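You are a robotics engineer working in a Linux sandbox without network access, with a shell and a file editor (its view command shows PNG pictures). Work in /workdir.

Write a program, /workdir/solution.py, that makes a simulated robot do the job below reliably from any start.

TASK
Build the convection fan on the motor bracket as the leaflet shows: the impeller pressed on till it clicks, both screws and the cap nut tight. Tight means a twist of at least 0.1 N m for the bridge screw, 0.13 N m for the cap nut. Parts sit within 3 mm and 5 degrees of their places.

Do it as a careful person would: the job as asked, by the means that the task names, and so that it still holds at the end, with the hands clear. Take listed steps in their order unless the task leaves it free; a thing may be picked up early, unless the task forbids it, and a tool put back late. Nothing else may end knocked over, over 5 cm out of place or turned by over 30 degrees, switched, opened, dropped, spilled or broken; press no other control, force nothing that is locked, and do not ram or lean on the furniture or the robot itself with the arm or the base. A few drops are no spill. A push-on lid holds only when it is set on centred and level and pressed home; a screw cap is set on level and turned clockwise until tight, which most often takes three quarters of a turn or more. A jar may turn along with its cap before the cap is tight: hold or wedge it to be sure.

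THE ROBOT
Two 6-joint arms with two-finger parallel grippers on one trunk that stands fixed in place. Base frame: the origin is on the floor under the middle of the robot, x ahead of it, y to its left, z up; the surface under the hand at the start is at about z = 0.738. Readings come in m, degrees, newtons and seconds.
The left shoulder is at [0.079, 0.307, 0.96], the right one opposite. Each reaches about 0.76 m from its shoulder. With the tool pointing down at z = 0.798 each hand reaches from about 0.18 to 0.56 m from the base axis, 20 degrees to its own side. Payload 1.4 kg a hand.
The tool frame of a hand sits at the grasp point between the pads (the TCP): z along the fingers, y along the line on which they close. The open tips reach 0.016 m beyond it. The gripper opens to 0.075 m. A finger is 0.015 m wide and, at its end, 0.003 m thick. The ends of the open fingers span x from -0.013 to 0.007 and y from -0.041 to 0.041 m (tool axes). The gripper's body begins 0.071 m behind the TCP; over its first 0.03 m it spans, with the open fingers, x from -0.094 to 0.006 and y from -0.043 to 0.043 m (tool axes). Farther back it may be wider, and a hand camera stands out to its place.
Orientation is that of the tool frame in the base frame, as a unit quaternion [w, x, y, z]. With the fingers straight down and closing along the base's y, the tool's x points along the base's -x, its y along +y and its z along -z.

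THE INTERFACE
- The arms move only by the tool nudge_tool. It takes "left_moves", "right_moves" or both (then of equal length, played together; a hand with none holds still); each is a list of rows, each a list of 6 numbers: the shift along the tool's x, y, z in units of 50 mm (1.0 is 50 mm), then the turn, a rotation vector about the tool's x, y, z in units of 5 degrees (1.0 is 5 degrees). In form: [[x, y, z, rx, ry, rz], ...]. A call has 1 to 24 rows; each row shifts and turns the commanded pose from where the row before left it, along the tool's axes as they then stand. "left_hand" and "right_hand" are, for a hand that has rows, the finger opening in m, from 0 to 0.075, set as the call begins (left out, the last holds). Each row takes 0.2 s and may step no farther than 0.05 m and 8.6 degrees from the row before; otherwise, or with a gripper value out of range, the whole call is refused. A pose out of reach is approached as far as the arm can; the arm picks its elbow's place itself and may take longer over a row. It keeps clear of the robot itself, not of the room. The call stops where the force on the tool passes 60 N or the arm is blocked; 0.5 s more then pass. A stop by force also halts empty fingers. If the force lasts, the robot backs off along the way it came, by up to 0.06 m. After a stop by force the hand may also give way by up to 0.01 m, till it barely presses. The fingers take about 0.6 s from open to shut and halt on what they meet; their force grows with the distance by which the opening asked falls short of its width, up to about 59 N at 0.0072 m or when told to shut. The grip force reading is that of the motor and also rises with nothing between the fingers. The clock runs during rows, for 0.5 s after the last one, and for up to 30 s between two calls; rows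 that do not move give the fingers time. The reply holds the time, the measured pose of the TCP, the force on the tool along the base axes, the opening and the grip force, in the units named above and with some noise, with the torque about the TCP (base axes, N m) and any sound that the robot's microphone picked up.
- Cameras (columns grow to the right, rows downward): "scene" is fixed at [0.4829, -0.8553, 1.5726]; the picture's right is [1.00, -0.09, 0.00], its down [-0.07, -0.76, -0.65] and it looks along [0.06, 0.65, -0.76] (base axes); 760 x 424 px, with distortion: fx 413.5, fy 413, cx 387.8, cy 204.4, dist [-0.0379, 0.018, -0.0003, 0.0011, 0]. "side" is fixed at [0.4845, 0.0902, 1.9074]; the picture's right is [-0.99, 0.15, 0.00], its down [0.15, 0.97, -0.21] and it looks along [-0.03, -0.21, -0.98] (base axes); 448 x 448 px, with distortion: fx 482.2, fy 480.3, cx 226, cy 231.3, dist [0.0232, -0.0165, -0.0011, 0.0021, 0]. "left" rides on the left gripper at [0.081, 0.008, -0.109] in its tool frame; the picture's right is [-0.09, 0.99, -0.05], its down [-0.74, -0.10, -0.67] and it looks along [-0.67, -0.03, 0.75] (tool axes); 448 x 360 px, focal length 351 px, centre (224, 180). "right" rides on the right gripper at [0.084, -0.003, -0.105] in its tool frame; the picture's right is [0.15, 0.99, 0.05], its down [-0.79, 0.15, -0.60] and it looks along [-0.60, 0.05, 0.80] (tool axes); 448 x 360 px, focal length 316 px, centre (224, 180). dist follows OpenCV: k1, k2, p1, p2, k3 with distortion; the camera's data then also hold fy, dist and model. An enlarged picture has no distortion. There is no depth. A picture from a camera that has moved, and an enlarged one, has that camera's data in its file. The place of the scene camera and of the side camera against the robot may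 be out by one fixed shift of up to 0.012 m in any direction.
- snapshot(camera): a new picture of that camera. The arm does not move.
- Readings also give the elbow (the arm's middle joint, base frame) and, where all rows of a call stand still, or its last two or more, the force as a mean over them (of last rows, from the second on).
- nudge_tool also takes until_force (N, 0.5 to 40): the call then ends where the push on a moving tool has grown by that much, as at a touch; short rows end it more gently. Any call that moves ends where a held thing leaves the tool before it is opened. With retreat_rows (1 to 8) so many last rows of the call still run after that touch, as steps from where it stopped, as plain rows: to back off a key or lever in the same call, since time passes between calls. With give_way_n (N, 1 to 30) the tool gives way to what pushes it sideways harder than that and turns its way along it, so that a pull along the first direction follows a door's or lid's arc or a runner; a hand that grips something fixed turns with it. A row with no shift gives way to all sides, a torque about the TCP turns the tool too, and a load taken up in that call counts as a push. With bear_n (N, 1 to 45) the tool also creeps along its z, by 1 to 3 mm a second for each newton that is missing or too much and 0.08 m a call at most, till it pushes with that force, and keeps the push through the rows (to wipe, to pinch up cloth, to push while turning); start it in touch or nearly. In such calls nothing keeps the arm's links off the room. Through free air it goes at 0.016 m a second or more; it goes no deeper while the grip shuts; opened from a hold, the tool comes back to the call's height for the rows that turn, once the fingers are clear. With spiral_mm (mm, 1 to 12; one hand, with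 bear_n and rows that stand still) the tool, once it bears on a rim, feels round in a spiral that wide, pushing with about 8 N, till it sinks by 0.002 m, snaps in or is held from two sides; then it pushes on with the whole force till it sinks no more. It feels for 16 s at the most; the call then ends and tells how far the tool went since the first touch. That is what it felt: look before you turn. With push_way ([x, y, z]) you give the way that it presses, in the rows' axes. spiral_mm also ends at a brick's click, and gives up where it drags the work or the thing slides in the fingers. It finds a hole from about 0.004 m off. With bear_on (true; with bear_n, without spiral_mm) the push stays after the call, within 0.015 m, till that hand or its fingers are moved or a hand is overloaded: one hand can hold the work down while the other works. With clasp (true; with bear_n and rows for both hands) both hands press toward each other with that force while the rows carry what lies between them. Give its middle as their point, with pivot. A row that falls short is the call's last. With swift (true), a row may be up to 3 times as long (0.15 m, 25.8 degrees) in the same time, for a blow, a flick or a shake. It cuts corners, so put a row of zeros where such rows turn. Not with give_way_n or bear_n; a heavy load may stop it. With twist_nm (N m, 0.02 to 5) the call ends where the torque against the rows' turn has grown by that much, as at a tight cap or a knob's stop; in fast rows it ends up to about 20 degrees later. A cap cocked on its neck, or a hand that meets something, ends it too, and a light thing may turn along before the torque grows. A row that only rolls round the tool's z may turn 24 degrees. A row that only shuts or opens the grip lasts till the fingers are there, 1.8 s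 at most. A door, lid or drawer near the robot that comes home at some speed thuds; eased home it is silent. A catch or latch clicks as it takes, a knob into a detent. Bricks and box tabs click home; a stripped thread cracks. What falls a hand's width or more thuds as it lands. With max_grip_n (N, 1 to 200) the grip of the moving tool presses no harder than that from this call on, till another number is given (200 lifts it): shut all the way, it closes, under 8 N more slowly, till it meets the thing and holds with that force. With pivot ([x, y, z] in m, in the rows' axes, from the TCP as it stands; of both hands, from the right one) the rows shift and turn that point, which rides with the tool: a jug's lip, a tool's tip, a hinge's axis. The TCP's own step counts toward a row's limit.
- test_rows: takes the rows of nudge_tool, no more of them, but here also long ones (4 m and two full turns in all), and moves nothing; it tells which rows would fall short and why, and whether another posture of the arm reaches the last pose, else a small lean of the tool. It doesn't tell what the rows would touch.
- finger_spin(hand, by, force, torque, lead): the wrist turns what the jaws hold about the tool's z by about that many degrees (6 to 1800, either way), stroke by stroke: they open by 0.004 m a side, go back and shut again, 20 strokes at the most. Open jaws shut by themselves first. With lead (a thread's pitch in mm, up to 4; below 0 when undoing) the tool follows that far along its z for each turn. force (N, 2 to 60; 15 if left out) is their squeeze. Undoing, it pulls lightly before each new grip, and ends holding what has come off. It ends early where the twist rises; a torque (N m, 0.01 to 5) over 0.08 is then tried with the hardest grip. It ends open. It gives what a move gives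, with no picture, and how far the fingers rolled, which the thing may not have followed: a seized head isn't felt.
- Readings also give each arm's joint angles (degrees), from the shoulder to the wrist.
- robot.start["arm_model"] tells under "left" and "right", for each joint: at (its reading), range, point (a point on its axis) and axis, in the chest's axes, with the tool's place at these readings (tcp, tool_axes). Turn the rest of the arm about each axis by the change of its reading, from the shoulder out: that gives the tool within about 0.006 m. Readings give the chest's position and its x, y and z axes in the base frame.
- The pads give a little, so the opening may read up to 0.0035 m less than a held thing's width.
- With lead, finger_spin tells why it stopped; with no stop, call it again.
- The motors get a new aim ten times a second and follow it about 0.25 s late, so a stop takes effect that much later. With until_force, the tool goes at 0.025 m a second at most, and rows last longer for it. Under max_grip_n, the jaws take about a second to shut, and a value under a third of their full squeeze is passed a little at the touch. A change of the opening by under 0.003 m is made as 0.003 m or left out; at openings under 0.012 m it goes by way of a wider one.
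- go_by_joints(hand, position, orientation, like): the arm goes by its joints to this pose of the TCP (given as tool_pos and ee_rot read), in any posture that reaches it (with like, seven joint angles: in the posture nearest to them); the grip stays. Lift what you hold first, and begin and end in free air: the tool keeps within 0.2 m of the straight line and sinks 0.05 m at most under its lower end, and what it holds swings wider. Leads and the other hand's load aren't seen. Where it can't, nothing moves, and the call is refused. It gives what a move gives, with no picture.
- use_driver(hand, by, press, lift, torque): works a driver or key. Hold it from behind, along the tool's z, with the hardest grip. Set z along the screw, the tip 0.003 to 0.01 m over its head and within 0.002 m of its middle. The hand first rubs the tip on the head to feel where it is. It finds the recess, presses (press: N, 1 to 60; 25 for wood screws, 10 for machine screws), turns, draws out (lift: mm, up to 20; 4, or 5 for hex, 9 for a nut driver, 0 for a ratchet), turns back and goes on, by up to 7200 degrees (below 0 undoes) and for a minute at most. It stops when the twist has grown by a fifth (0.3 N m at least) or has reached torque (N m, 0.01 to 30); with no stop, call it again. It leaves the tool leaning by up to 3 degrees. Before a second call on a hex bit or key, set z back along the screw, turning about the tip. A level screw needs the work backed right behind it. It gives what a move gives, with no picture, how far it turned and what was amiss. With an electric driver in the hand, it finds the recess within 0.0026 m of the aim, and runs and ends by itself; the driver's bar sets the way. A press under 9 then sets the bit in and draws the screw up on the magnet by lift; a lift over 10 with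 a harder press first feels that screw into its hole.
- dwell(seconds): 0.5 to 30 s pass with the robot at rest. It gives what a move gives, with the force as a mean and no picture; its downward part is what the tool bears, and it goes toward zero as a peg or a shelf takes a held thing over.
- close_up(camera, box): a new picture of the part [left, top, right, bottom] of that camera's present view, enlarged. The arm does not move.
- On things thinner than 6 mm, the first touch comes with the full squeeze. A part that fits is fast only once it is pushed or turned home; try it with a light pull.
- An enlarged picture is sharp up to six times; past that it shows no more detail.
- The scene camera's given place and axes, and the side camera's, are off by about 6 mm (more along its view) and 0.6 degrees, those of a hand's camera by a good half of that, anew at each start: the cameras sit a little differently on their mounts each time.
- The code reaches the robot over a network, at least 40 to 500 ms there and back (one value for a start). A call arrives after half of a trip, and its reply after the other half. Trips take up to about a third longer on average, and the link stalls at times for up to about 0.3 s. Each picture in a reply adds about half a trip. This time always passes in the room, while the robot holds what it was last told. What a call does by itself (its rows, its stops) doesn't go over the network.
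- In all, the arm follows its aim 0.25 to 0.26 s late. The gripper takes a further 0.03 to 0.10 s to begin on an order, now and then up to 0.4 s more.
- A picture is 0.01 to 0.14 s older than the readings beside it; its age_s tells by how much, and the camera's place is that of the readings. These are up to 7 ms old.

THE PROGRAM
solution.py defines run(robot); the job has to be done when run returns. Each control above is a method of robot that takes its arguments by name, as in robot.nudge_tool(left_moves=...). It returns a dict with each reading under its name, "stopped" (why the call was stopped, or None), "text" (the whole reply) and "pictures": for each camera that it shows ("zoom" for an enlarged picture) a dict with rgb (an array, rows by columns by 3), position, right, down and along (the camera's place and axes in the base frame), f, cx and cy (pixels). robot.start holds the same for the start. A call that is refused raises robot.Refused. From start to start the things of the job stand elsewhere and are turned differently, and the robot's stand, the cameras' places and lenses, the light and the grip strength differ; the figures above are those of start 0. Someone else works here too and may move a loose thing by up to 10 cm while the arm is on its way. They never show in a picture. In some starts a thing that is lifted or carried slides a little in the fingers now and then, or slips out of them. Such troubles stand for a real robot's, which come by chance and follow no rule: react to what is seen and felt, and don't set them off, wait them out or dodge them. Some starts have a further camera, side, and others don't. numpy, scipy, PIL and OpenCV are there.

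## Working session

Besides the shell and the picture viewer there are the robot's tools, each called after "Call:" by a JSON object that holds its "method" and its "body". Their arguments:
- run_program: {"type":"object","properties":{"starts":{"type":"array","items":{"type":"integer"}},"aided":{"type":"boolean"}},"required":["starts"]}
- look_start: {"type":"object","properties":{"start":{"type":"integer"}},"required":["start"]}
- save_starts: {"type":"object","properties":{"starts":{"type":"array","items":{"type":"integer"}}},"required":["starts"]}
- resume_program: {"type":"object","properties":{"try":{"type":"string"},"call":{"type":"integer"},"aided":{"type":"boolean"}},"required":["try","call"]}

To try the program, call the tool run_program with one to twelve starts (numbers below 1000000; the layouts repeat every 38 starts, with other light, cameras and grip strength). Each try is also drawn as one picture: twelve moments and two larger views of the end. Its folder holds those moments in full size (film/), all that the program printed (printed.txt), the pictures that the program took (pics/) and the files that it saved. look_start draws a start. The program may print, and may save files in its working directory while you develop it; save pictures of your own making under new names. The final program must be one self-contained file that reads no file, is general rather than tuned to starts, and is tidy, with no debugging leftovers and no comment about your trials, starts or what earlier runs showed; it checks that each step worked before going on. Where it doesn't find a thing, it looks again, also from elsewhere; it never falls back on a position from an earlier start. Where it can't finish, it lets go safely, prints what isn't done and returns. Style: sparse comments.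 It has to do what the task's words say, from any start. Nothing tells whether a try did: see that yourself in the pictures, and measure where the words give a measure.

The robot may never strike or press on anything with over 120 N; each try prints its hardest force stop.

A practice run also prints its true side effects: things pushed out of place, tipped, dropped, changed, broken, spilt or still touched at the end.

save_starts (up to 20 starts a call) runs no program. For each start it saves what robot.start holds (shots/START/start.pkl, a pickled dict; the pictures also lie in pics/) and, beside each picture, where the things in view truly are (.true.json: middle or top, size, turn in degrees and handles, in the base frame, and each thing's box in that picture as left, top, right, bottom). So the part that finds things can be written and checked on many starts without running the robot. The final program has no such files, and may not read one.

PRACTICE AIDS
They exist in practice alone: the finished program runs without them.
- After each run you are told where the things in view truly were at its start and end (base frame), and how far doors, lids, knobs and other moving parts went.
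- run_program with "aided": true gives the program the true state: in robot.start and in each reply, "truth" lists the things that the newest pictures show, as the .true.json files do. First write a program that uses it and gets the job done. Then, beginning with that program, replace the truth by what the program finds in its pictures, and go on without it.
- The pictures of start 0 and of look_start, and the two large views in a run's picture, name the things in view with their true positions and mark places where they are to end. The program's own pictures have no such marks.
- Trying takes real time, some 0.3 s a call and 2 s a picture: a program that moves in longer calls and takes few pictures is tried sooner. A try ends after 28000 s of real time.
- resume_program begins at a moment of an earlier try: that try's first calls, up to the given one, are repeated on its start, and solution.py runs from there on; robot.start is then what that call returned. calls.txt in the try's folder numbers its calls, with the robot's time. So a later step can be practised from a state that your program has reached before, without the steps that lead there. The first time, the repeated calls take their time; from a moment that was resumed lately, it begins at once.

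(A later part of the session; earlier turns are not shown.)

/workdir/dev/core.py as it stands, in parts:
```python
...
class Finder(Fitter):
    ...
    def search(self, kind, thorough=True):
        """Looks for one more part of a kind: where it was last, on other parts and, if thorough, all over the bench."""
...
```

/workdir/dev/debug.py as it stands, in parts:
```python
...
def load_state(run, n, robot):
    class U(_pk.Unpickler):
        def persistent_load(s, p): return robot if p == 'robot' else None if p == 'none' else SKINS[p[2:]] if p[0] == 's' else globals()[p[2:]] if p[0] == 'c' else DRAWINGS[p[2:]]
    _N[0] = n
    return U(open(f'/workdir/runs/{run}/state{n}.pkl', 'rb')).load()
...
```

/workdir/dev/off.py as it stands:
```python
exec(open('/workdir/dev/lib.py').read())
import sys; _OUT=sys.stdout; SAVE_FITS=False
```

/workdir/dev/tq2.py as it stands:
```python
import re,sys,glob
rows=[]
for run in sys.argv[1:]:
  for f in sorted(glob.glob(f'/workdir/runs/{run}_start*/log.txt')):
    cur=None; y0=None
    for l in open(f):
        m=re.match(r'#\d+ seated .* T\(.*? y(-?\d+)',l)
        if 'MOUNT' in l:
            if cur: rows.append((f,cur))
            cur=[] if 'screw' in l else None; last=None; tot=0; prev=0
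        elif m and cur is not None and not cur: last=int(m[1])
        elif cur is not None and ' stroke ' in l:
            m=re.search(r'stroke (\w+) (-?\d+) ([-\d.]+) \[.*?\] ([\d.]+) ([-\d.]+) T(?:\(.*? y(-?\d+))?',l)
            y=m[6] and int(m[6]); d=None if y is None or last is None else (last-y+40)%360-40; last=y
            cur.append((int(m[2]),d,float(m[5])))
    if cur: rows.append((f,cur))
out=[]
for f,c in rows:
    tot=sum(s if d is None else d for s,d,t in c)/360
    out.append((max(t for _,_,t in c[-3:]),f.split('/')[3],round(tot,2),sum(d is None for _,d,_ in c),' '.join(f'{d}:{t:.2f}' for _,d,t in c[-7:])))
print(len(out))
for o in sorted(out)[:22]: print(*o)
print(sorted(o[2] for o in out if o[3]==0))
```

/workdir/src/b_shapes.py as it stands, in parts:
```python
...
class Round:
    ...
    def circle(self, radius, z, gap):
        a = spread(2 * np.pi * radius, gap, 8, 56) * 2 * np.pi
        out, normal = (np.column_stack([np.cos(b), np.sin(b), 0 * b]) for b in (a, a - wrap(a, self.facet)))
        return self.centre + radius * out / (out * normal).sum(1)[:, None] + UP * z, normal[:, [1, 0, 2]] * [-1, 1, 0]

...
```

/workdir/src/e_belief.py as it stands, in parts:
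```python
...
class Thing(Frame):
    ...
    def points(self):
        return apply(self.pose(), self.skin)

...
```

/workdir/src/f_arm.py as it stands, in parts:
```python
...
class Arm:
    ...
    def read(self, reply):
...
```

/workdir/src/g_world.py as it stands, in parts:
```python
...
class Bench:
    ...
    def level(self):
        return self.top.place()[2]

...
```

```bash
cd /workdir && python3 - <<'E'
import cv2,numpy as np,os
ims=[]
for n in (185,189,192,195,197,202,205,208,211,214,216,222):
    f=f'runs/055_start138/f{n:04d}.jpg'
    im=cv2.resize(cv2.imread(f),(400,320)); cv2.putText(im,str(n),(330,310),0,0.7,(0,255,255),2); ims.append(im)
cv2.imwrite('pics/m.png',np.vstack([np.hstack(ims[k:k+4]) for k in range(0,12,4)]))
E
for s in 104 142 180 107 130; do echo == $s; grep -E "DRAW|draw |drawn|PLAN screw|PICK screw|prepare (screw|collar)|TROUBLE|GAVE|limit|DONE|STALLS" runs/055_start$s/log.txt | cut -c1-190; tail -1 runs/055_start$s/log.txt | cut -c1-100; done
```

```text
== 104
#176 prepare screw [14.0, 14.0]
#176 DRAW screw left [-10.  62.  45.] 48.0 [21.83 -5.85 -8.  ] [-49.42  13.24   0.  ] 29.616327888614247 [([771, 228, 735], -23.0, 76), ([459, 219, 735], -175.0, 76)]
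#185 draw [22.26 -5.63  4.  ] [-5.7, 0.8, 0.9] [([771, 228, 735], -22.0, 76), ([459, 219, 735], -175.0, 76)]
#186 drawn [-24.56   5.98   6.56] [5.3, -0.9, -1.2] [([739, 241, 735], 174.0, 76), ([459, 219, 735], -175.0, 76)]
#188 prepare screw [np.float64(2.6354941598990482), np.float64(2.6354941598990482)]
#280 TROUBLE the stator is not where it should be [([356, 493, 746], -1.0, 0)]
#466 PLAN screw 1.9788736168201633
#466 PICK screw [463.32 225.88 730.91] left tilt 32.0 room 5.448935098012036 cost 0.8338149032757458 Style(x=0, z=13.8, width=11, floor=5.5, cost=0, axis=None, turn=0, lean=0) q [-19.02  40.
#673 STALLS True 3.6386680568944456 -0.020000000000000004 T(-26,0,51 y-110 t0) [([421, 105, 760], 52.0, 0)]
#680 PLAN screw inf
#680 PICK screw [739.72 232.03 731.13] left tilt 50.0 room 4.3308024254490345 cost 2.6092160388471135 Style(x=0, z=np.float64(7.7), width=np.float64(15.4), floor=0, cost=1.5, axis=2, turn=0,
#705 PLAN screw 1.9899198305702641
#705 PICK screw [378.27 223.8  731.36] left tilt -9.0 room 10.000000000000002 cost 0.36833207241201016 Style(x=0, z=13.8, width=11, floor=5.5, cost=0, axis=None, turn=0, lean=0) q [  0.05  4
#918 STALLS True 2.0225737539417317 -0.014838709677419355 T(26,0,51 y-179 t0) [([421, 105, 760], 52.0, 0)]
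#924 DONE half
#927 real 2682.3695464134216 cpu 136.886503243 MB 263
== 142
#176 prepare screw [14.0, 14.0]
#176 DRAW screw left [-20.  62.  60.] 48.0 [22.  -5.9 -8. ] [-49.42  13.24   0.  ] 29.443512685003515 [([770, 227, 735], -25.0, 76), ([454, 220, 735], -107.0, 76)]
#184 draw [22.31 -6.25  5.64] [-4.1, 0.5, 1.7] [([770, 227, 735], -24.0, 76), ([454, 220, 735], -107.0, 76)]
#185 drawn [-24.35   4.97   7.93] [3.6, -0.7, -0.3] [([743, 237, 735], 167.0, 74), ([454, 220, 735], -107.0, 76)]
#187 prepare screw [14.0, 14.0]
#187 DRAW screw left [ 20.  50. -45.] 50.0 [15.51 -4.16 -8.  ] [-44.76  11.99   0.  ] 21.08144223413196 [([742, 237, 735], 167.0, 76), ([454, 220, 735], -107.0, 76)]
#197 draw [17.69 -4.31 10.57] [4.5, -0.7, -1.9] [([742, 237, 735], 167.0, 76), ([454, 220, 735], -107.0, 76)]
#198 drawn [-25.6    8.82  10.92] [4.1, 0.2, -1.1] [([711, 239, 740], 150.0, 130), ([454, 220, 735], -107.0, 76)]
#200 prepare screw [np.float64(2.638715265871992), np.float64(2.638715265871992)]
#305 TROUBLE the rotor has slid in the fingers []
#537 PLAN screw 1.656243576558354
#537 PICK screw [462.7  224.63 731.36] left tilt 45.0 room 4.759853308545283 cost 1.065792880156183 Style(x=0, z=13.8, width=11, floor=5.5, cost=0, axis=None, turn=0, lean=0) q [-20.83  33.7
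#744 STALLS True 22.554221600736714 0.05454545454545455 T(-26,1,51 y-19 t0) [([423, 114, 760], 54.0, 0)]
#751 PLAN screw inf
#751 PICK screw [718.49 240.44 731.91] left tilt 50.0 room 4.472229017006615 cost 2.636440432022974 Style(x=0, z=13.8, width=11, floor=5.5, cost=0, axis=None, turn=0, lean=0) q [ -8.44  81.1
#756 TROUBLE the screw has moved []
#757 PLAN screw inf
#757 DRAW screw left [ 10.  50. -30.] 42.99999999999999 [16.83 -4.51 -8.  ] [-44.76  11.99   0.  ] 16.273619645931927 [([715, 230, 735], -121.0, 76), ([407, 93, 790], -19.0, 0)]
#768 draw [19.13 -6.55  6.18] [0.2, -0.2, 0.9] [([715, 230, 735], -121.0, 76), ([407, 93, 790], -19.0, 0)]
#769 drawn [-27.7    4.67   4.04] [3.2, -0.9, -1.6] [([694, 239, 737], -172.0, 92), ([407, 93, 790], -19.0, 0)]
#771 PLAN screw inf
#771 DRAW screw left [ 0. 45.  0.] 31.0 [15.18 -4.07 -8.  ] [-43.47  11.65   0.  ] 11.207617461172877 [([693, 237, 735], -158.0, 76), ([407, 93, 790], -19.0, 0)]
#779 draw [15.99 -2.62  2.78] [-3.1, -0.1, 1.8] [([693, 237, 735], -158.0, 76), ([407, 93, 790], -19.0, 0)]
#780 drawn [-30.1    9.58   0.3 ] [-5.3, 1.2, 1.0] [([653, 240, 736], -144.0, 88), ([407, 93, 790], -19.0, 0)]
#782 PLAN screw inf
#782 DRAW screw left [ 20.  32. -15.] 32.0 [10.52  6.08 -8.  ] [-36.7  -21.19   0.  ] 9.172010419440364 [([652, 240, 735], -148.0, 76), ([407, 93, 790], -19.0, 0)]
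#790 draw [10.4   6.84  1.26] [1.5, -0.1, 0.5] [([652, 240, 735], -148.0, 76), ([407, 93, 790], -19.0, 0)]
#791 drawn [-24.46 -12.63   1.84] [4.2, -0.8, -1.0] [([620, 219, 735], -135.0, 76), ([407, 93, 790], -19.0, 0)]
#793 PLAN screw inf
#793 PICK screw [630.75 214.97 731.9 ] left tilt 32.0 room 4.983372844290087 cost 2.348516879036424 Style(x=0, z=np.float64(7.7), width=np.float64(15.4), floor=0, cost=1.5, axis=2, turn=0, l
#814 PLAN screw 1.3681293454323884
#814 PICK screw [455.69 255.76 731.91] left tilt 45.0 room 10.000000000000002 cost 0.6897701221221442 Style(x=0, z=13.8, width=11, floor=5.5, cost=0, axis=None, turn=0, lean=0) q [  2.52  31
#930   trim [-0.   -0.51 -1.55  0.  ]
== 180
#181 prepare screw [14.0, 14.0]
#181 DRAW screw left [-20.  62.  60.] 48.0 [25.01  0.   -8.  ] [-51.17  -0.     0.  ] 32.898361713124935 [([771, 223, 735], 80.0, 76), ([464, 218, 735], 143.0, 76)]
#189 draw [25.7  -0.33  3.32] [-5.4, 0.0, 1.6] [([771, 223, 735], 80.0, 76), ([464, 218, 735], 143.0, 76)]
#190 drawn [-23.53   1.49   7.52] [4.8, 0.7, -0.1] [([744, 214, 736], 30.0, 84), ([464, 218, 735], 143.0, 76)]
#192 prepare screw [14.0, 14.0]
#192 DRAW screw left [ 10.  53. -45.] 39.0 [17.13 -9.89 -8.  ] [-40.95  23.64   0.  ] 25.911206875113795 [([744, 212, 735], 22.0, 76), ([464, 218, 735], 143.0, 76)]
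#202 draw [ 16.14 -10.13   2.23] [-4.6, -0.5, 1.4] [([744, 212, 735], 22.0, 76), ([464, 218, 735], 143.0, 76)]
#203 drawn [-22.42  10.75  -0.48] [-4.2, 0.2, 0.7] [([734, 226, 735], 17.0, 76), ([464, 218, 735], 143.0, 76)]
#205 prepare screw [14.0, 14.0]
#205 DRAW screw left [ 10.  50. -30.] 50.0 [16.29 -9.4  -8.  ] [-40.13  23.17   0.  ] 21.10476646382162 [([734, 226, 735], 17.0, 76), ([464, 218, 735], 143.0, 76)]
#212 draw [15.03 -8.5   1.58] [-0.5, 0.2, 0.8] [([734, 226, 735], 17.0, 76), ([464, 218, 735], 143.0, 76)]
#213 drawn [-23.62  11.76   2.66] [3.2, -0.8, -0.6] [([716, 244, 735], -64.0, 76), ([464, 218, 735], 143.0, 76)]
#215 prepare screw [14.0, 14.0]
#215 DRAW screw left [ 20.  50. -15.] 42.99999999999999 [16.63 -4.46 -8.  ] [-44.76  11.99   0.  ] 15.10816797585898 [([716, 244, 735], -64.0, 76), ([464, 218, 735], 143.0, 76)]
#223 draw [17.84 -4.12  4.92] [-3.8, 0.7, 1.4] [([716, 244, 735], -64.0, 76), ([464, 218, 735], 143.0, 76)]
#224 drawn [-27.63   5.69   3.62] [4.4, -1.5, -0.1] [([678, 248, 735], 148.0, 76), ([464, 218, 735], 143.0, 76)]
#226 prepare screw [14.0, 14.0]
#226 DRAW screw left [20. 39. 15.] 39.0 [14.23  3.81 -8.  ] [-42.18 -11.3    0.  ] 9.859185838744708 [([678, 249, 735], 147.0, 76), ([464, 218, 735], 143.0, 76)]
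#234 draw [14.65  2.88  2.27] [0.4, -0.5, 0.0] [([678, 249, 735], 147.0, 76), ([464, 218, 735], 143.0, 76)]
#235 drawn [-27.76  -7.67   1.34] [3.5, -1.2, -0.6] [([638, 235, 736], 28.0, 89), ([464, 218, 735], 143.0, 76)]
#237 prepare screw [14.0, 14.0]
#237 DRAW screw left [ 20.  32. -15.] 32.0 [11.6   3.11 -8.  ] [-40.93 -10.97   0.  ] 7.454775769546327 [([639, 234, 735], 32.0, 76), ([464, 218, 735], 143.0, 76)]
#245 draw [12.81  1.25  1.84] [1.4, 0.5, 1.1] [([639, 234, 735], 32.0, 76), ([464, 218, 735], 143.0, 76)]
#246 drawn [-30.32  -6.31   0.49] [3.4, 0.8, -0.7] [([608, 214, 735], 36.0, 76), ([464, 218, 735], 143.0, 76)]
#511 PLAN screw 1.2289253407927023
#511 PICK screw [621.09 214.5  731.26] left tilt 45.0 room 8.35202501549586 cost 0.5848552210297041 Style(x=0, z=13.8, width=11, floor=5.5, cost=0, axis=None, turn=0, lean=0) q [-12.28  52.8
#513 TROUBLE the screw has moved []
#514 PLAN screw 1.1476100152591056
#514 PICK screw [622.38 211.   731.23] left tilt 45.0 room 10.000000000000002 cost 0.5047220883977135 Style(x=0, z=13.8, width=11, floor=5.5, cost=0, axis=None, turn=0, lean=0) q [ -7.51  52
#717 STALLS False 73.85227941962205 0.23933333333333334 T(-26,-0,51 y161 t0) [([427, 102, 760], 62.0, 0)]
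#724 PLAN screw 2.476928329179523
#724 PICK screw [473.14 223.62 730.72] left tilt 32.0 room 7.104054740874838 cost 0.8531582133422076 Style(x=0, z=13.8, width=11, floor=5.5, cost=0, axis=None, turn=0, lean=0) q [-19.09  42.
#875 stroke True 81 4.51 [ 1.06 -0.77 -0.02] 9.4 0.06 T(26,1,52 y-112 t0) -73.0 [([428, 102, 760], 6
== 107
#209 PICK screw [348.45  67.57 742.53] right tilt 0.0 room 8.043231554752374 cost 0.03186175538396949 Style(x=0, z=13.8, width=11, floor=5.5, cost=0, axis=None, turn=0, lean=0) q [ 51.25  69
#402 TROUBLE the stator has slid in the fingers [([346, 581, 745], 0, 0)]
#551 PLAN screw 1.3545088654515722
#551 PICK screw [ 343.92 -160.26  742.59] right tilt -25.0 room 10.000000000000002 cost 0.18897048418088924 Style(x=0, z=13.8, width=11, floor=5.5, cost=0, axis=None, turn=0, lean=0) q [ 20.
#700 STALLS False 109.44332974276271 0.08136363636363636 T(-26,-0,51 y-39 t0) [([355, -15, 772], 133.0, 0)]
#707 PLAN screw 1.5886853879426512
#707 PICK screw [409.16 380.66 742.63] left tilt -25.0 room 10.000000000000002 cost 0.8666684842846287 Style(x=0, z=13.8, width=11, floor=5.5, cost=0, axis=None, turn=0, lean=0) q [ 32.69  4
#751 TROUBLE the left arm cannot go on that way []
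#936   trim [0.   0.4  0.59 0.  ]
== 130
#145 prepare collar [14.0, 14.0]
#145 DRAW collar right [ 10.  62. -60.] 62.0 [20.83 12.03 -8.  ] [-44.31 -25.58   0.  ] 26.34321523174063 [([716, -19, 737], 136.0, 0)]
#155 draw [22.77 11.55  6.4 ] [-4.3, -3.0, 2.2] [([717, -18, 737], 137.0, 2)]
#156 drawn [-20.88 -14.38   7.93] [2.0, 1.5, -0.4] [([674, -42, 737], 141.0, 0)]
#158 prepare collar [np.float64(0.5025994247095823), np.float64(0.5025994247095823)]
#161 TROUBLE the long spacer is not where it should be [([691, -96, 739], -31.0, 0), ([455, 96, 739], -23.0, 0)]
#511 PLAN screw 1.1764709926590808
#511 PICK screw [379.37  60.34 731.23] left tilt -18.0 room 10.000000000000002 cost 0.24013223612978174 Style(x=0, z=13.8, width=11, floor=5.5, cost=0, axis=None, turn=0, lean=0) q [-27.88  
#733 STALLS False 74.16628757619164 0.08636363636363636 T(-26,0,51 y69 t0) [([412, -163, 760], -69.0, 0)]
#739 PLAN screw 3.3118857027571584
#739 PICK screw [409.3  334.27 730.97] left tilt -18.0 room 10.000000000000002 cost 0.7316881525680466 Style(x=0, z=13.8, width=11, floor=5.5, cost=0, axis=None, turn=0, lean=0) q [ 23.28  4
#761 TROUBLE the screw is not where it should be [([403, -139, 790], 69.0, 0), ([420, -188, 806], -171.0, 2)]
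#776 PLAN screw 1.115417526748199
#776 PICK screw [365.11  -3.98 731.35] right tilt 45.0 room 10.000000000000002 cost 0.563892907329829 Style(x=0, z=13.8, width=11, floor=5.5, cost=0, axis=None, turn=0, lean=0) q [ 39.66  33
#888 regrip [ 0.5  -0.58 16.94] [ 0.62  0.05 -0.53] 9.6 50.0
```

View /workdir/pics/m.png

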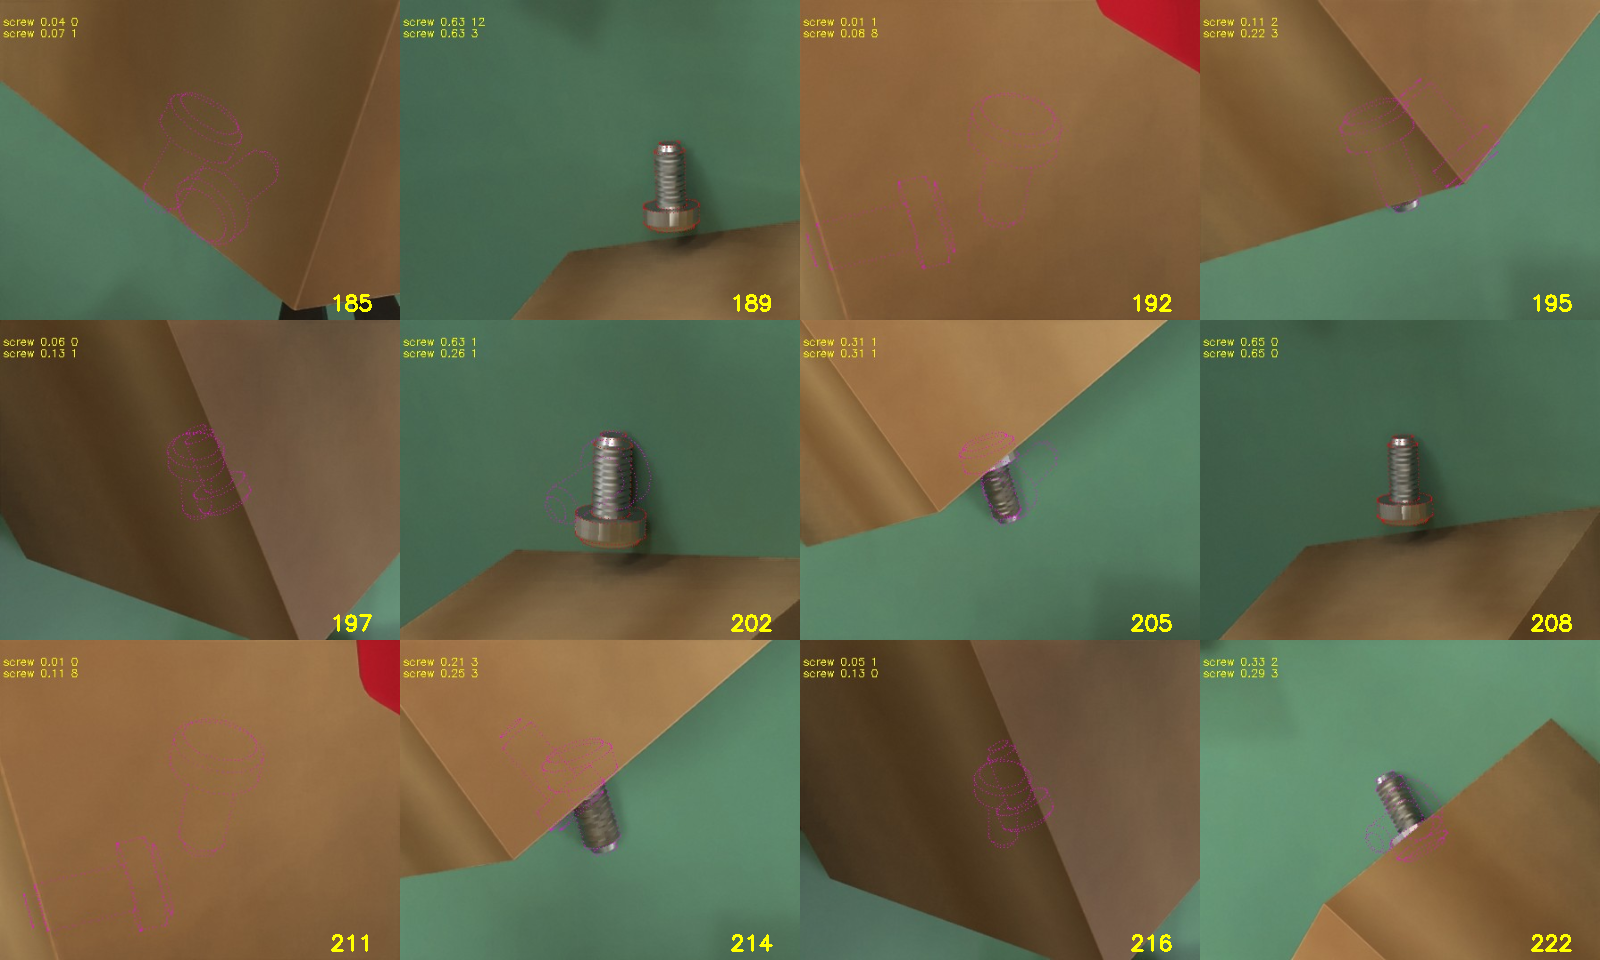

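```bash
cd /workdir && python3 dev/tq2.py 055; grep -E " stroke |seated|TIGHTEN" runs/055_start107/log.txt | sed -n '9,32p' | cut -c1-110; awk '/^#707 PICK/,/^#775/' runs/055_start107/log.txt | grep -v -E "trim|  fit" | cut -c1-250 | tail -22
```

```text
10
0.0 055_start107 4.68 0 48:0.02 48:0.05 47:0.03 47:0.06 47:0.00 47:0.00 47:-0.01
0.05 055_start130 2.67 0 88:0.02 89:0.06 87:0.04 89:0.02 86:0.05 86:0.03 87:0.00
0.07 055_start180 4.77 0 87:0.06 84:0.06 85:0.05 85:0.09 87:-0.03 85:0.07 84:0.06
0.11 055_start142 3.06 0 89:0.05 91:0.04 90:0.08 90:0.03 93:0.06 93:0.08 94:0.11
0.21 055_start130 5.45 0 78:0.06 78:0.15 74:0.17 43:0.16 4:0.05 49:0.21 0:0.18
0.22 055_start107 5.27 0 119:0.10 119:0.02 120:0.08 118:0.03 118:0.06 92:0.22 35:0.16
0.25 055_start180 5.28 0 78:0.06 79:0.05 77:0.04 78:0.08 77:0.11 65:0.20 36:0.25
0.28 055_start142 5.28 0 71:0.06 71:0.07 69:0.07 70:0.06 67:0.18 51:0.19 25:0.28
0.32 055_start104 5.45 0 61:0.03 63:0.04 62:0.05 62:0.09 61:0.17 60:0.28 34:0.32
0.45 055_start104 5.52 0 78:0.04 78:0.06 79:0.03 78:0.02 76:0.15 74:0.35 27:0.45
[2.67, 3.06, 4.68, 4.77, 5.27, 5.28, 5.28, 5.45, 5.45, 5.52]
#587 seated True [-25.64   0.01  56.84] [0.14 0.03] T(-26,-0,57 y69 t0)
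#593 TIGHTEN left 13.579125236109833 -106.42087476389017
#605 stroke True 108 0.3 [0.48 2.42 2.11] 9.6 0.08 T(-26,-0,56 y-47 t0) -64.0 [([355, -15, 772], 133.0, 0)]
#611 stroke True 108 0.6 [-0.28  2.51  1.54] 9.5 0.07 T(-26,-0,56 y-165 t0) -64.0 [([355, -15, 772], 133.0, 0)
#616 stroke True 108 0.9 [-0.17  2.53  1.48] 9.6 0.04 T(-26,-0,56 y77 t0) -64.0 [([355, -15, 772], 133.0, 0)]
#622 stroke True 109 1.2 [0.21 2.81 1.37] 9.5 0.06 T(-26,-0,55 y-40 t0) -64.0 [([355, -15, 772], 133.0, 0)]
#629 stroke True 109 1.51 [0.39 3.38 2.11] 9.6 0.01 T(-26,-0,55 y-158 t0) -64.0 [([355, -15, 772], 133.0, 0)]
#633 stroke True 108 1.81 [-0.07  2.71  1.44] 9.5 0.04 T(-26,-0,55 y86 t0) -64.0 [([355, -15, 772], 133.0, 0)]
#638 stroke True 108 2.11 [-0.25  1.74  1.34] 9.4 0.07 T(-26,-0,54 y-32 t0) -64.0 [([355, -15, 772], 133.0, 0)
#644 stroke True 109 2.41 [-0.01  1.91  2.21] 9.5 0.03 T(-26,-0,54 y-150 t0) -65.0 [([355, -15, 772], 133.0, 0
#651 stroke True 108 2.71 [0.29 2.79 1.93] 9.4 0.05 T(-26,-0,54 y92 t0) -65.0 [([355, -15, 772], 133.0, 0)]
#655 stroke True 108 3.01 [0.09 1.93 1.36] 9.5 0.05 T(-26,-0,53 y-27 t0) -65.0 [([355, -15, 772], 133.0, 0)]
#661 stroke True 108 3.31 [0.08 2.17 1.57] 9.6 0.1 T(-26,-0,53 y-146 t0) -65.0 [([355, -15, 772], 133.0, 0)]
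#667 stroke True 109 3.62 [0.33 1.96 1.89] 9.4 0.02 T(-26,-0,53 y95 t0) -65.0 [([355, -15, 772], 133.0, 0)]
#672 stroke True 109 3.92 [0.11 1.86 2.01] 9.5 0.08 T(-26,-0,52 y-25 t0) -65.0 [([355, -15, 772], 133.0, 0)]
#676 stroke True 109 4.22 [0.39 1.91 2.21] 9.5 0.03 T(-26,-0,52 y-143 t0) -65.0 [([355, -15, 772], 133.0, 0)]
#682 stroke True 108 4.52 [0.31 2.11 1.77] 9.4 0.06 T(-26,-0,52 y99 t0) -65.0 [([355, -15, 772], 133.0, 0)]
#688 stroke False 108 4.82 [-0.09  1.88  1.18] 9.4 0.22 T(-26,-0,52 y7 t0) -65.0 [([355, -15, 772], 133.0, 0)]
#695 stroke True 108 5.12 [-0.15  0.54  1.7 ] 9.5 0.16 T(-26,-0,51 y-28 t0) -65.0 [([355, -15, 772], 133.0, 0)
#743 seated True [25.87  0.12 56.83] [ 0.53 -0.04] T(26,0,57 y-135 t0)
#760 TIGHTEN right 138.51842098477604 90.51842098477604
#770 stroke True 43 0.12 [-0.73 -0.83  1.9 ] 9.6 0.08 T(25,-1,57 y180 t0) -65.0 [([355, -15, 772], 133.0, 0)]
#774 stroke True 42 0.24 [-0.65 -0.53  1.63] 9.6 0.11 T(26,0,56 y133 t0) -65.0 [([355, -15, 772], 133.0, 0)]
#778 stroke True 43 0.36 [-0.85 -1.05  1.51] 9.5 0.04 T(26,0,56 y86 t0) -65.0 [([355, -15, 772], 133.0, 0)]
#885 regrip [-0.44  0.23 20.38] [-0.76  0.82 -2.  ] 9.6 50.0
#886 stroke True 43 3.1 [-1.1   0.13  1.9 ] 9.6 0.01 T(26,0,53 y91 t0) -65.0 [([355, -15, 772], 133.0, 0)]
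#889 regrip [ 0.45 -0.34 20.03] [-0.91  0.88 -2.  ] 9.6 49.8
#890 stroke True 43 3.22 [-0.98  0.89  1.54] 9.6 0.05 T(26,0,53 y44 t0) -65.0 [([355, -15, 772], 133.0, 0)]
#893 regrip [-0.6  -0.16 19.97] [-1.    0.76 -2.  ] 9.6 50.2
#894 stroke True 43 3.34 [-0.83  0.51  1.48] 9.6 0.04 T(26,0,53 y-3 t0) -65.0 [([355, -15, 772], 133.0, 0)]
#898 regrip [ 0.01  0.14 20.12] [-0.95  0.7  -2.  ] 9.5 50.4
#899 stroke True 43 3.46 [-0.61  0.86  1.45] 9.5 0.1 T(26,0,53 y-49 t0) -65.0 [([355, -15, 772], 133.0, 0)]
#902 regrip [ 0.19  0.11 20.02] [-0.76  0.74 -2.  ] 9.5 50.2
#903 stroke True 43 3.58 [-0.54  0.45  1.67] 9.5 0.02 T(26,0,53 y-97 t0) -65.0 [([355, -15, 772], 133.0, 0)]
#906 regrip [ 1.22 -0.79 19.89] [-0.64  0.78 -2.  ] 9.5 50.2
#907 stroke True 44 3.7 [-0.92  0.54  1.53] 9.5 0.05 T(26,0,53 y-145 t0) -65.0 [([355, -15, 772], 133.0, 0)]
#910 regrip [-0.45  0.63 20.1 ] [-0.92  0.48 -2.  ] 9.5 49.8
#911 stroke True 44 3.83 [-0.85  0.13  1.58] 9.4 0.03 T(26,0,52 y168 t0) -65.0 [([355, -15, 772], 133.0, 0)]
#915 regrip [ 0.49  0.08 20.05] [-0.79  0.71 -2.  ] 9.5 50.1
#916 stroke True 44 3.95 [-1.07  0.7   1.45] 9.5 0.06 T(26,0,52 y121 t0) -65.0 [([355, -15, 772], 133.0, 0)]
#921 regrip [-0.44  0.48 20.48] [-0.92  0.72 -2.  ] 9.4 50.2
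#922 stroke True 44 4.07 [-0.76 -0.3   1.94] 9.4 0.0 T(26,0,52 y74 t0) -65.0 [([355, -15, 772], 133.0, 0)]
#927 regrip [-0.69 -0.38 20.68] [-0.79  0.89 -2.  ] 9.0 49.8
#928 stroke True 43 4.19 [-0.78 -0.96  2.15] 9.0 0.0 T(26,-0,52 y27 t0) -65.0 [([355, -15, 772], 134.0, 0)]
#932 regrip [ 0.17  0.53 20.72] [-0.89  0.74 -2.  ] 9.0 49.8
#933 stroke True 43 4.31 [-0.84  0.05  2.16] 8.8 -0.01 T(26,-0,52 y-20 t0) -65.0 [([355, -15, 772], 134.0, 0)]
```

```bash
cd /workdir && cat > /tmp/t5.py <<'E'
import re,sys,glob
import numpy as np
rows=[]
for run in ('048','049','050','052','055'):
  for f in sorted(glob.glob(f'/workdir/runs/{run}_start*/log.txt')):
    cur=None
    for l in open(f):
        if 'MOUNT' in l:
            if cur: rows.append((f,cur))
            cur=[] if 'screw' in l else None
        elif cur is not None and ' regrip ' in l:
            sh=float(re.findall(r'\[(.*?)\]',l)[1].split()[2]); F=l.split()[-1]
        elif cur is not None and ' stroke ' in l:
            m=re.search(r'stroke (\w+) (-?\d+) ([-\d.]+) \[(.*?)\] ([\d.]+) ([-\d.]+)',l)
            cur.append((sh,float(m[4].split()[2]),float(m[5]),float(m[6]),F))
    if cur: rows.append((f,cur))
out=sorted((max(c[3] for c in cur[-3:]),f.split('/')[3],cur[-1][4],' '.join('%.1f/%.1f/%.1f/%.2f'%c[:4] for c in cur[-6:])) for f,cur in rows)
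for o in out[:24]+out[-8:]: print(*o)
E
python3 /tmp/t5.py
```

```text
0.0 055_start107 49.8 -2.0/1.5/9.5/0.05 -2.0/1.6/9.4/0.03 -2.0/1.4/9.5/0.06 -2.0/1.9/9.4/0.00 -2.0/2.1/9.0/0.00 -2.0/2.2/8.8/-0.01
0.05 055_start130 50.1 -0.1/-0.1/9.6/0.06 -0.1/0.0/9.6/0.04 -0.1/-0.5/9.6/0.02 0.2/0.8/9.6/0.05 -0.2/0.7/9.6/0.03 -0.6/-0.0/9.6/0.00
0.07 055_start180 56.1 -0.4/-0.1/9.5/0.06 -0.3/-0.0/9.5/0.05 -0.3/-0.2/9.5/0.09 -0.2/-0.0/9.5/-0.03 -0.2/-0.0/9.5/0.07 -0.2/-0.0/9.4/0.06
0.11 055_start142 55.7 -1.1/0.2/9.5/0.04 -1.2/0.3/9.5/0.08 -1.3/0.1/9.5/0.03 -1.4/0.4/9.5/0.06 -1.6/0.3/9.5/0.08 -1.8/0.2/9.5/0.11
0.12 050_start95 57.7 -2.0/0.9/8.8/0.15 -2.0/0.7/9.1/0.14 -2.0/1.1/9.1/0.09 -2.0/1.0/9.1/0.09 -2.0/0.8/9.1/0.07 -2.0/0.8/9.1/0.12
0.13 050_start96 59.3 -2.0/1.0/9.0/0.02 -2.0/1.0/9.0/0.07 -2.0/1.1/9.0/0.05 -2.0/1.0/9.0/0.08 -2.0/0.9/9.0/0.13 -2.0/1.1/9.0/0.11
0.14 048_start55 58.4 -2.0/0.5/9.2/0.08 -2.0/0.9/8.9/0.08 -2.0/0.8/8.9/0.12 -2.0/1.0/9.2/0.11 -2.0/1.0/9.2/0.14 -2.0/0.9/9.2/0.10
0.14 050_start87 53.1 -2.0/-0.2/9.6/0.21 -1.9/-0.3/9.6/0.24 -1.8/0.4/9.2/0.06 -1.9/-0.2/9.6/0.12 -1.8/0.8/8.8/0.06 -2.0/-0.4/9.6/0.14
0.16 049_start82 56.4 -2.0/0.5/9.3/0.07 -2.0/0.2/9.3/0.14 -2.0/1.0/9.0/0.19 -2.0/0.8/9.0/0.11 -2.0/1.0/9.0/0.14 -2.0/1.1/9.0/0.16
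0.17 050_start87 52.8 -0.2/-0.3/9.2/0.19 -0.0/0.3/9.2/0.04 -0.2/0.3/9.2/0.03 -0.3/0.8/9.2/0.03 -0.7/-0.1/9.6/0.13 -0.6/-0.3/9.2/0.17
0.17 050_start96 59.0 -2.0/0.3/9.4/0.04 -2.0/0.3/9.4/0.09 -2.0/0.4/9.4/0.10 -2.0/0.3/9.4/0.10 -2.0/0.1/9.4/0.16 -2.0/0.9/9.0/0.17
0.18 048_start51 55.5 0.5/0.1/9.5/0.09 0.4/-0.0/9.5/0.06 0.5/-0.2/9.5/0.18 0.6/-0.2/9.3/0.12 0.7/0.5/9.1/0.14 0.4/0.5/9.1/0.18
0.18 048_start57 57.9 -2.0/-0.2/9.2/0.20 -1.9/0.4/9.0/0.10 -2.0/0.8/9.0/0.12 -2.0/0.4/9.0/0.11 -2.0/0.6/9.2/0.07 -2.0/0.5/9.2/0.18
0.2 049_start78 57.4 -1.6/0.1/9.4/0.10 -1.6/0.0/9.6/0.06 -1.6/0.1/9.4/0.11 -1.7/-0.3/9.4/0.18 -1.5/-0.1/9.6/0.20 -1.4/0.6/9.2/0.20
0.21 055_start130 49.7 -0.3/-0.2/9.6/0.15 -0.2/-0.5/9.3/0.17 0.0/0.7/9.0/0.16 -0.3/0.6/9.0/0.05 -0.6/0.5/9.0/0.21 -0.8/0.5/9.0/0.18
0.22 048_start47 60.0 -1.7/-0.1/9.5/0.09 -1.6/0.1/9.5/0.07 -1.7/-0.1/9.5/0.18 -1.6/0.6/8.9/0.10 -1.9/0.6/8.9/0.17 -2.0/0.7/9.2/0.22
0.22 048_start47 60.0 -2.0/0.4/9.5/0.02 -2.0/0.4/9.5/0.06 -2.0/0.3/9.5/0.04 -2.0/0.3/9.5/0.11 -2.0/0.2/9.5/0.22 -2.0/0.8/9.2/0.22
0.22 048_start50 56.8 -2.0/0.1/9.4/0.07 -2.0/0.1/9.6/0.05 -2.0/0.1/9.6/0.04 -2.0/0.1/9.6/0.10 -2.0/0.1/9.4/0.22 -2.0/0.9/9.1/0.22
0.22 048_start50 57.3 -1.1/-0.2/9.4/0.12 -0.9/-0.5/9.4/0.17 -0.7/-0.6/9.4/0.22 -0.4/-0.5/9.4/0.22 -0.2/0.2/8.6/0.07 -0.3/0.5/9.1/0.18
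0.22 048_start55 58.6 -2.0/0.3/9.2/0.08 -2.0/0.3/9.2/0.08 -2.0/0.1/9.2/0.10 -2.0/-0.2/9.6/0.19 -1.9/0.1/9.2/0.16 -1.9/0.6/9.2/0.22
0.22 049_start76 59.1 -0.6/-0.1/9.4/0.04 -0.6/0.1/9.4/0.03 -0.6/-0.1/9.4/0.06 -0.6/-0.3/9.4/0.12 -0.4/-0.1/9.1/0.22 -0.4/0.5/9.3/0.22
0.22 055_start107 49.6 -2.0/1.9/9.4/0.02 -2.0/2.0/9.5/0.08 -2.0/2.2/9.5/0.03 -2.0/1.8/9.4/0.06 -2.0/1.2/9.4/0.22 -2.0/1.7/9.5/0.16
0.23 049_start78 58.4 -2.0/0.4/9.4/0.07 -2.0/0.4/9.6/0.04 -2.0/0.8/9.0/0.07 -2.0/0.1/9.6/0.18 -2.0/0.9/9.2/0.21 -2.0/1.2/9.0/0.23
0.23 049_start79 57.0 -2.0/0.1/9.5/0.08 -2.0/0.2/9.5/0.02 -2.0/-0.1/9.5/0.13 -2.0/0.1/9.5/0.16 -2.0/0.9/9.2/0.12 -2.0/1.0/9.2/0.23
0.51 050_start94 57.3 -2.0/0.8/9.8/0.19 -2.0/0.9/9.5/0.02 -2.0/0.9/9.8/0.03 -2.0/0.4/9.8/0.15 -2.0/0.5/9.5/0.31 -2.0/1.1/9.0/0.51
0.53 049_start68 56.4 -2.0/0.4/9.8/0.04 -2.0/0.3/9.6/0.04 -2.0/0.4/9.7/0.08 -2.0/0.2/9.4/0.14 -2.0/-0.1/9.5/0.35 -1.9/0.5/9.2/0.53
0.53 050_start85 59.3 1.7/-0.1/9.9/0.07 1.7/0.4/9.5/0.02 1.5/0.6/9.5/0.11 1.2/-0.5/9.9/0.32 1.5/0.3/9.3/0.50 1.3/0.2/9.3/0.53
0.54 049_start83 56.1 -2.0/0.6/9.7/0.14 -2.0/0.9/9.7/0.06 -2.0/1.2/9.7/0.11 -2.0/0.6/9.7/0.17 -2.0/0.4/9.4/0.23 -2.0/1.1/9.0/0.54
0.54 049_start83 56.5 -2.0/0.1/9.7/0.11 -2.0/0.0/9.7/0.07 -2.0/-0.2/9.7/0.11 -1.9/-0.1/9.7/0.16 -1.9/0.5/9.7/0.40 -2.0/0.5/9.0/0.54
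0.54 050_start85 59.4 -2.0/0.3/9.9/0.07 -2.0/0.1/9.9/0.11 -2.0/-0.1/9.9/0.10 -1.9/1.2/9.3/0.26 -2.0/0.1/8.9/0.44 -2.0/0.5/9.1/0.54
0.55 050_start93 57.8 -2.0/0.3/9.9/0.03 -2.0/0.6/9.6/0.01 -2.0/0.2/9.9/0.19 -2.0/0.0/9.9/0.16 -2.0/0.5/8.9/0.32 -2.0/-0.0/9.6/0.55
0.63 050_start93 58.1 -2.0/0.3/9.2/0.07 -2.0/0.3/9.6/0.06 -2.0/0.1/9.6/0.11 -2.0/0.1/9.6/0.17 -2.0/-0.1/9.9/0.21 -1.9/0.4/8.9/0.63
```

```bash
cd /workdir && ls runs/055_start107 | grep -v -E '^f0|^state'; ls runs/053_start107; cat > /tmp/t6.py <<'E'
exec(open('/workdir/dev/replay.py').read())
ims=[]
for run,n in (('055_start138',189),('046_start62',184),('042_start24',158)):
    B=load_state(run,n,None)
    im=np.zeros((600,600,3),np.uint8)
    def px(p): return (int((0.45-p[1])*2000),int((0.8-p[0])*2000))
    for p in B.clutter[np.argsort(B.clutter[:,2])]:
        h=p[2]-B.level(); cv2.circle(im,px(p),4,tuple(int(v) for v in cv2.applyColorMap(np.uint8([[min(255,h*2000)]]),cv2.COLORMAP_JET)[0,0]),-1)
    for t in B.things:
        for p in t.points(): cv2.circle(im,px(p),1,(255,255,255),-1)
    for e in B.eyes[-1:]: cv2.circle(im,px(e),6,(255,0,255),2); print(e)
    ims.append(im)
cv2.imwrite('/workdir/pics/m.png',np.hstack(ims))
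E
python3 /tmp/t6.py
```

```text
log.txt
printed.txt
solution.py
calls.txt
film.png
printed.txt
solution.py
[0.52 0.14 1.02]
[0.53 0.16 1.01]
```

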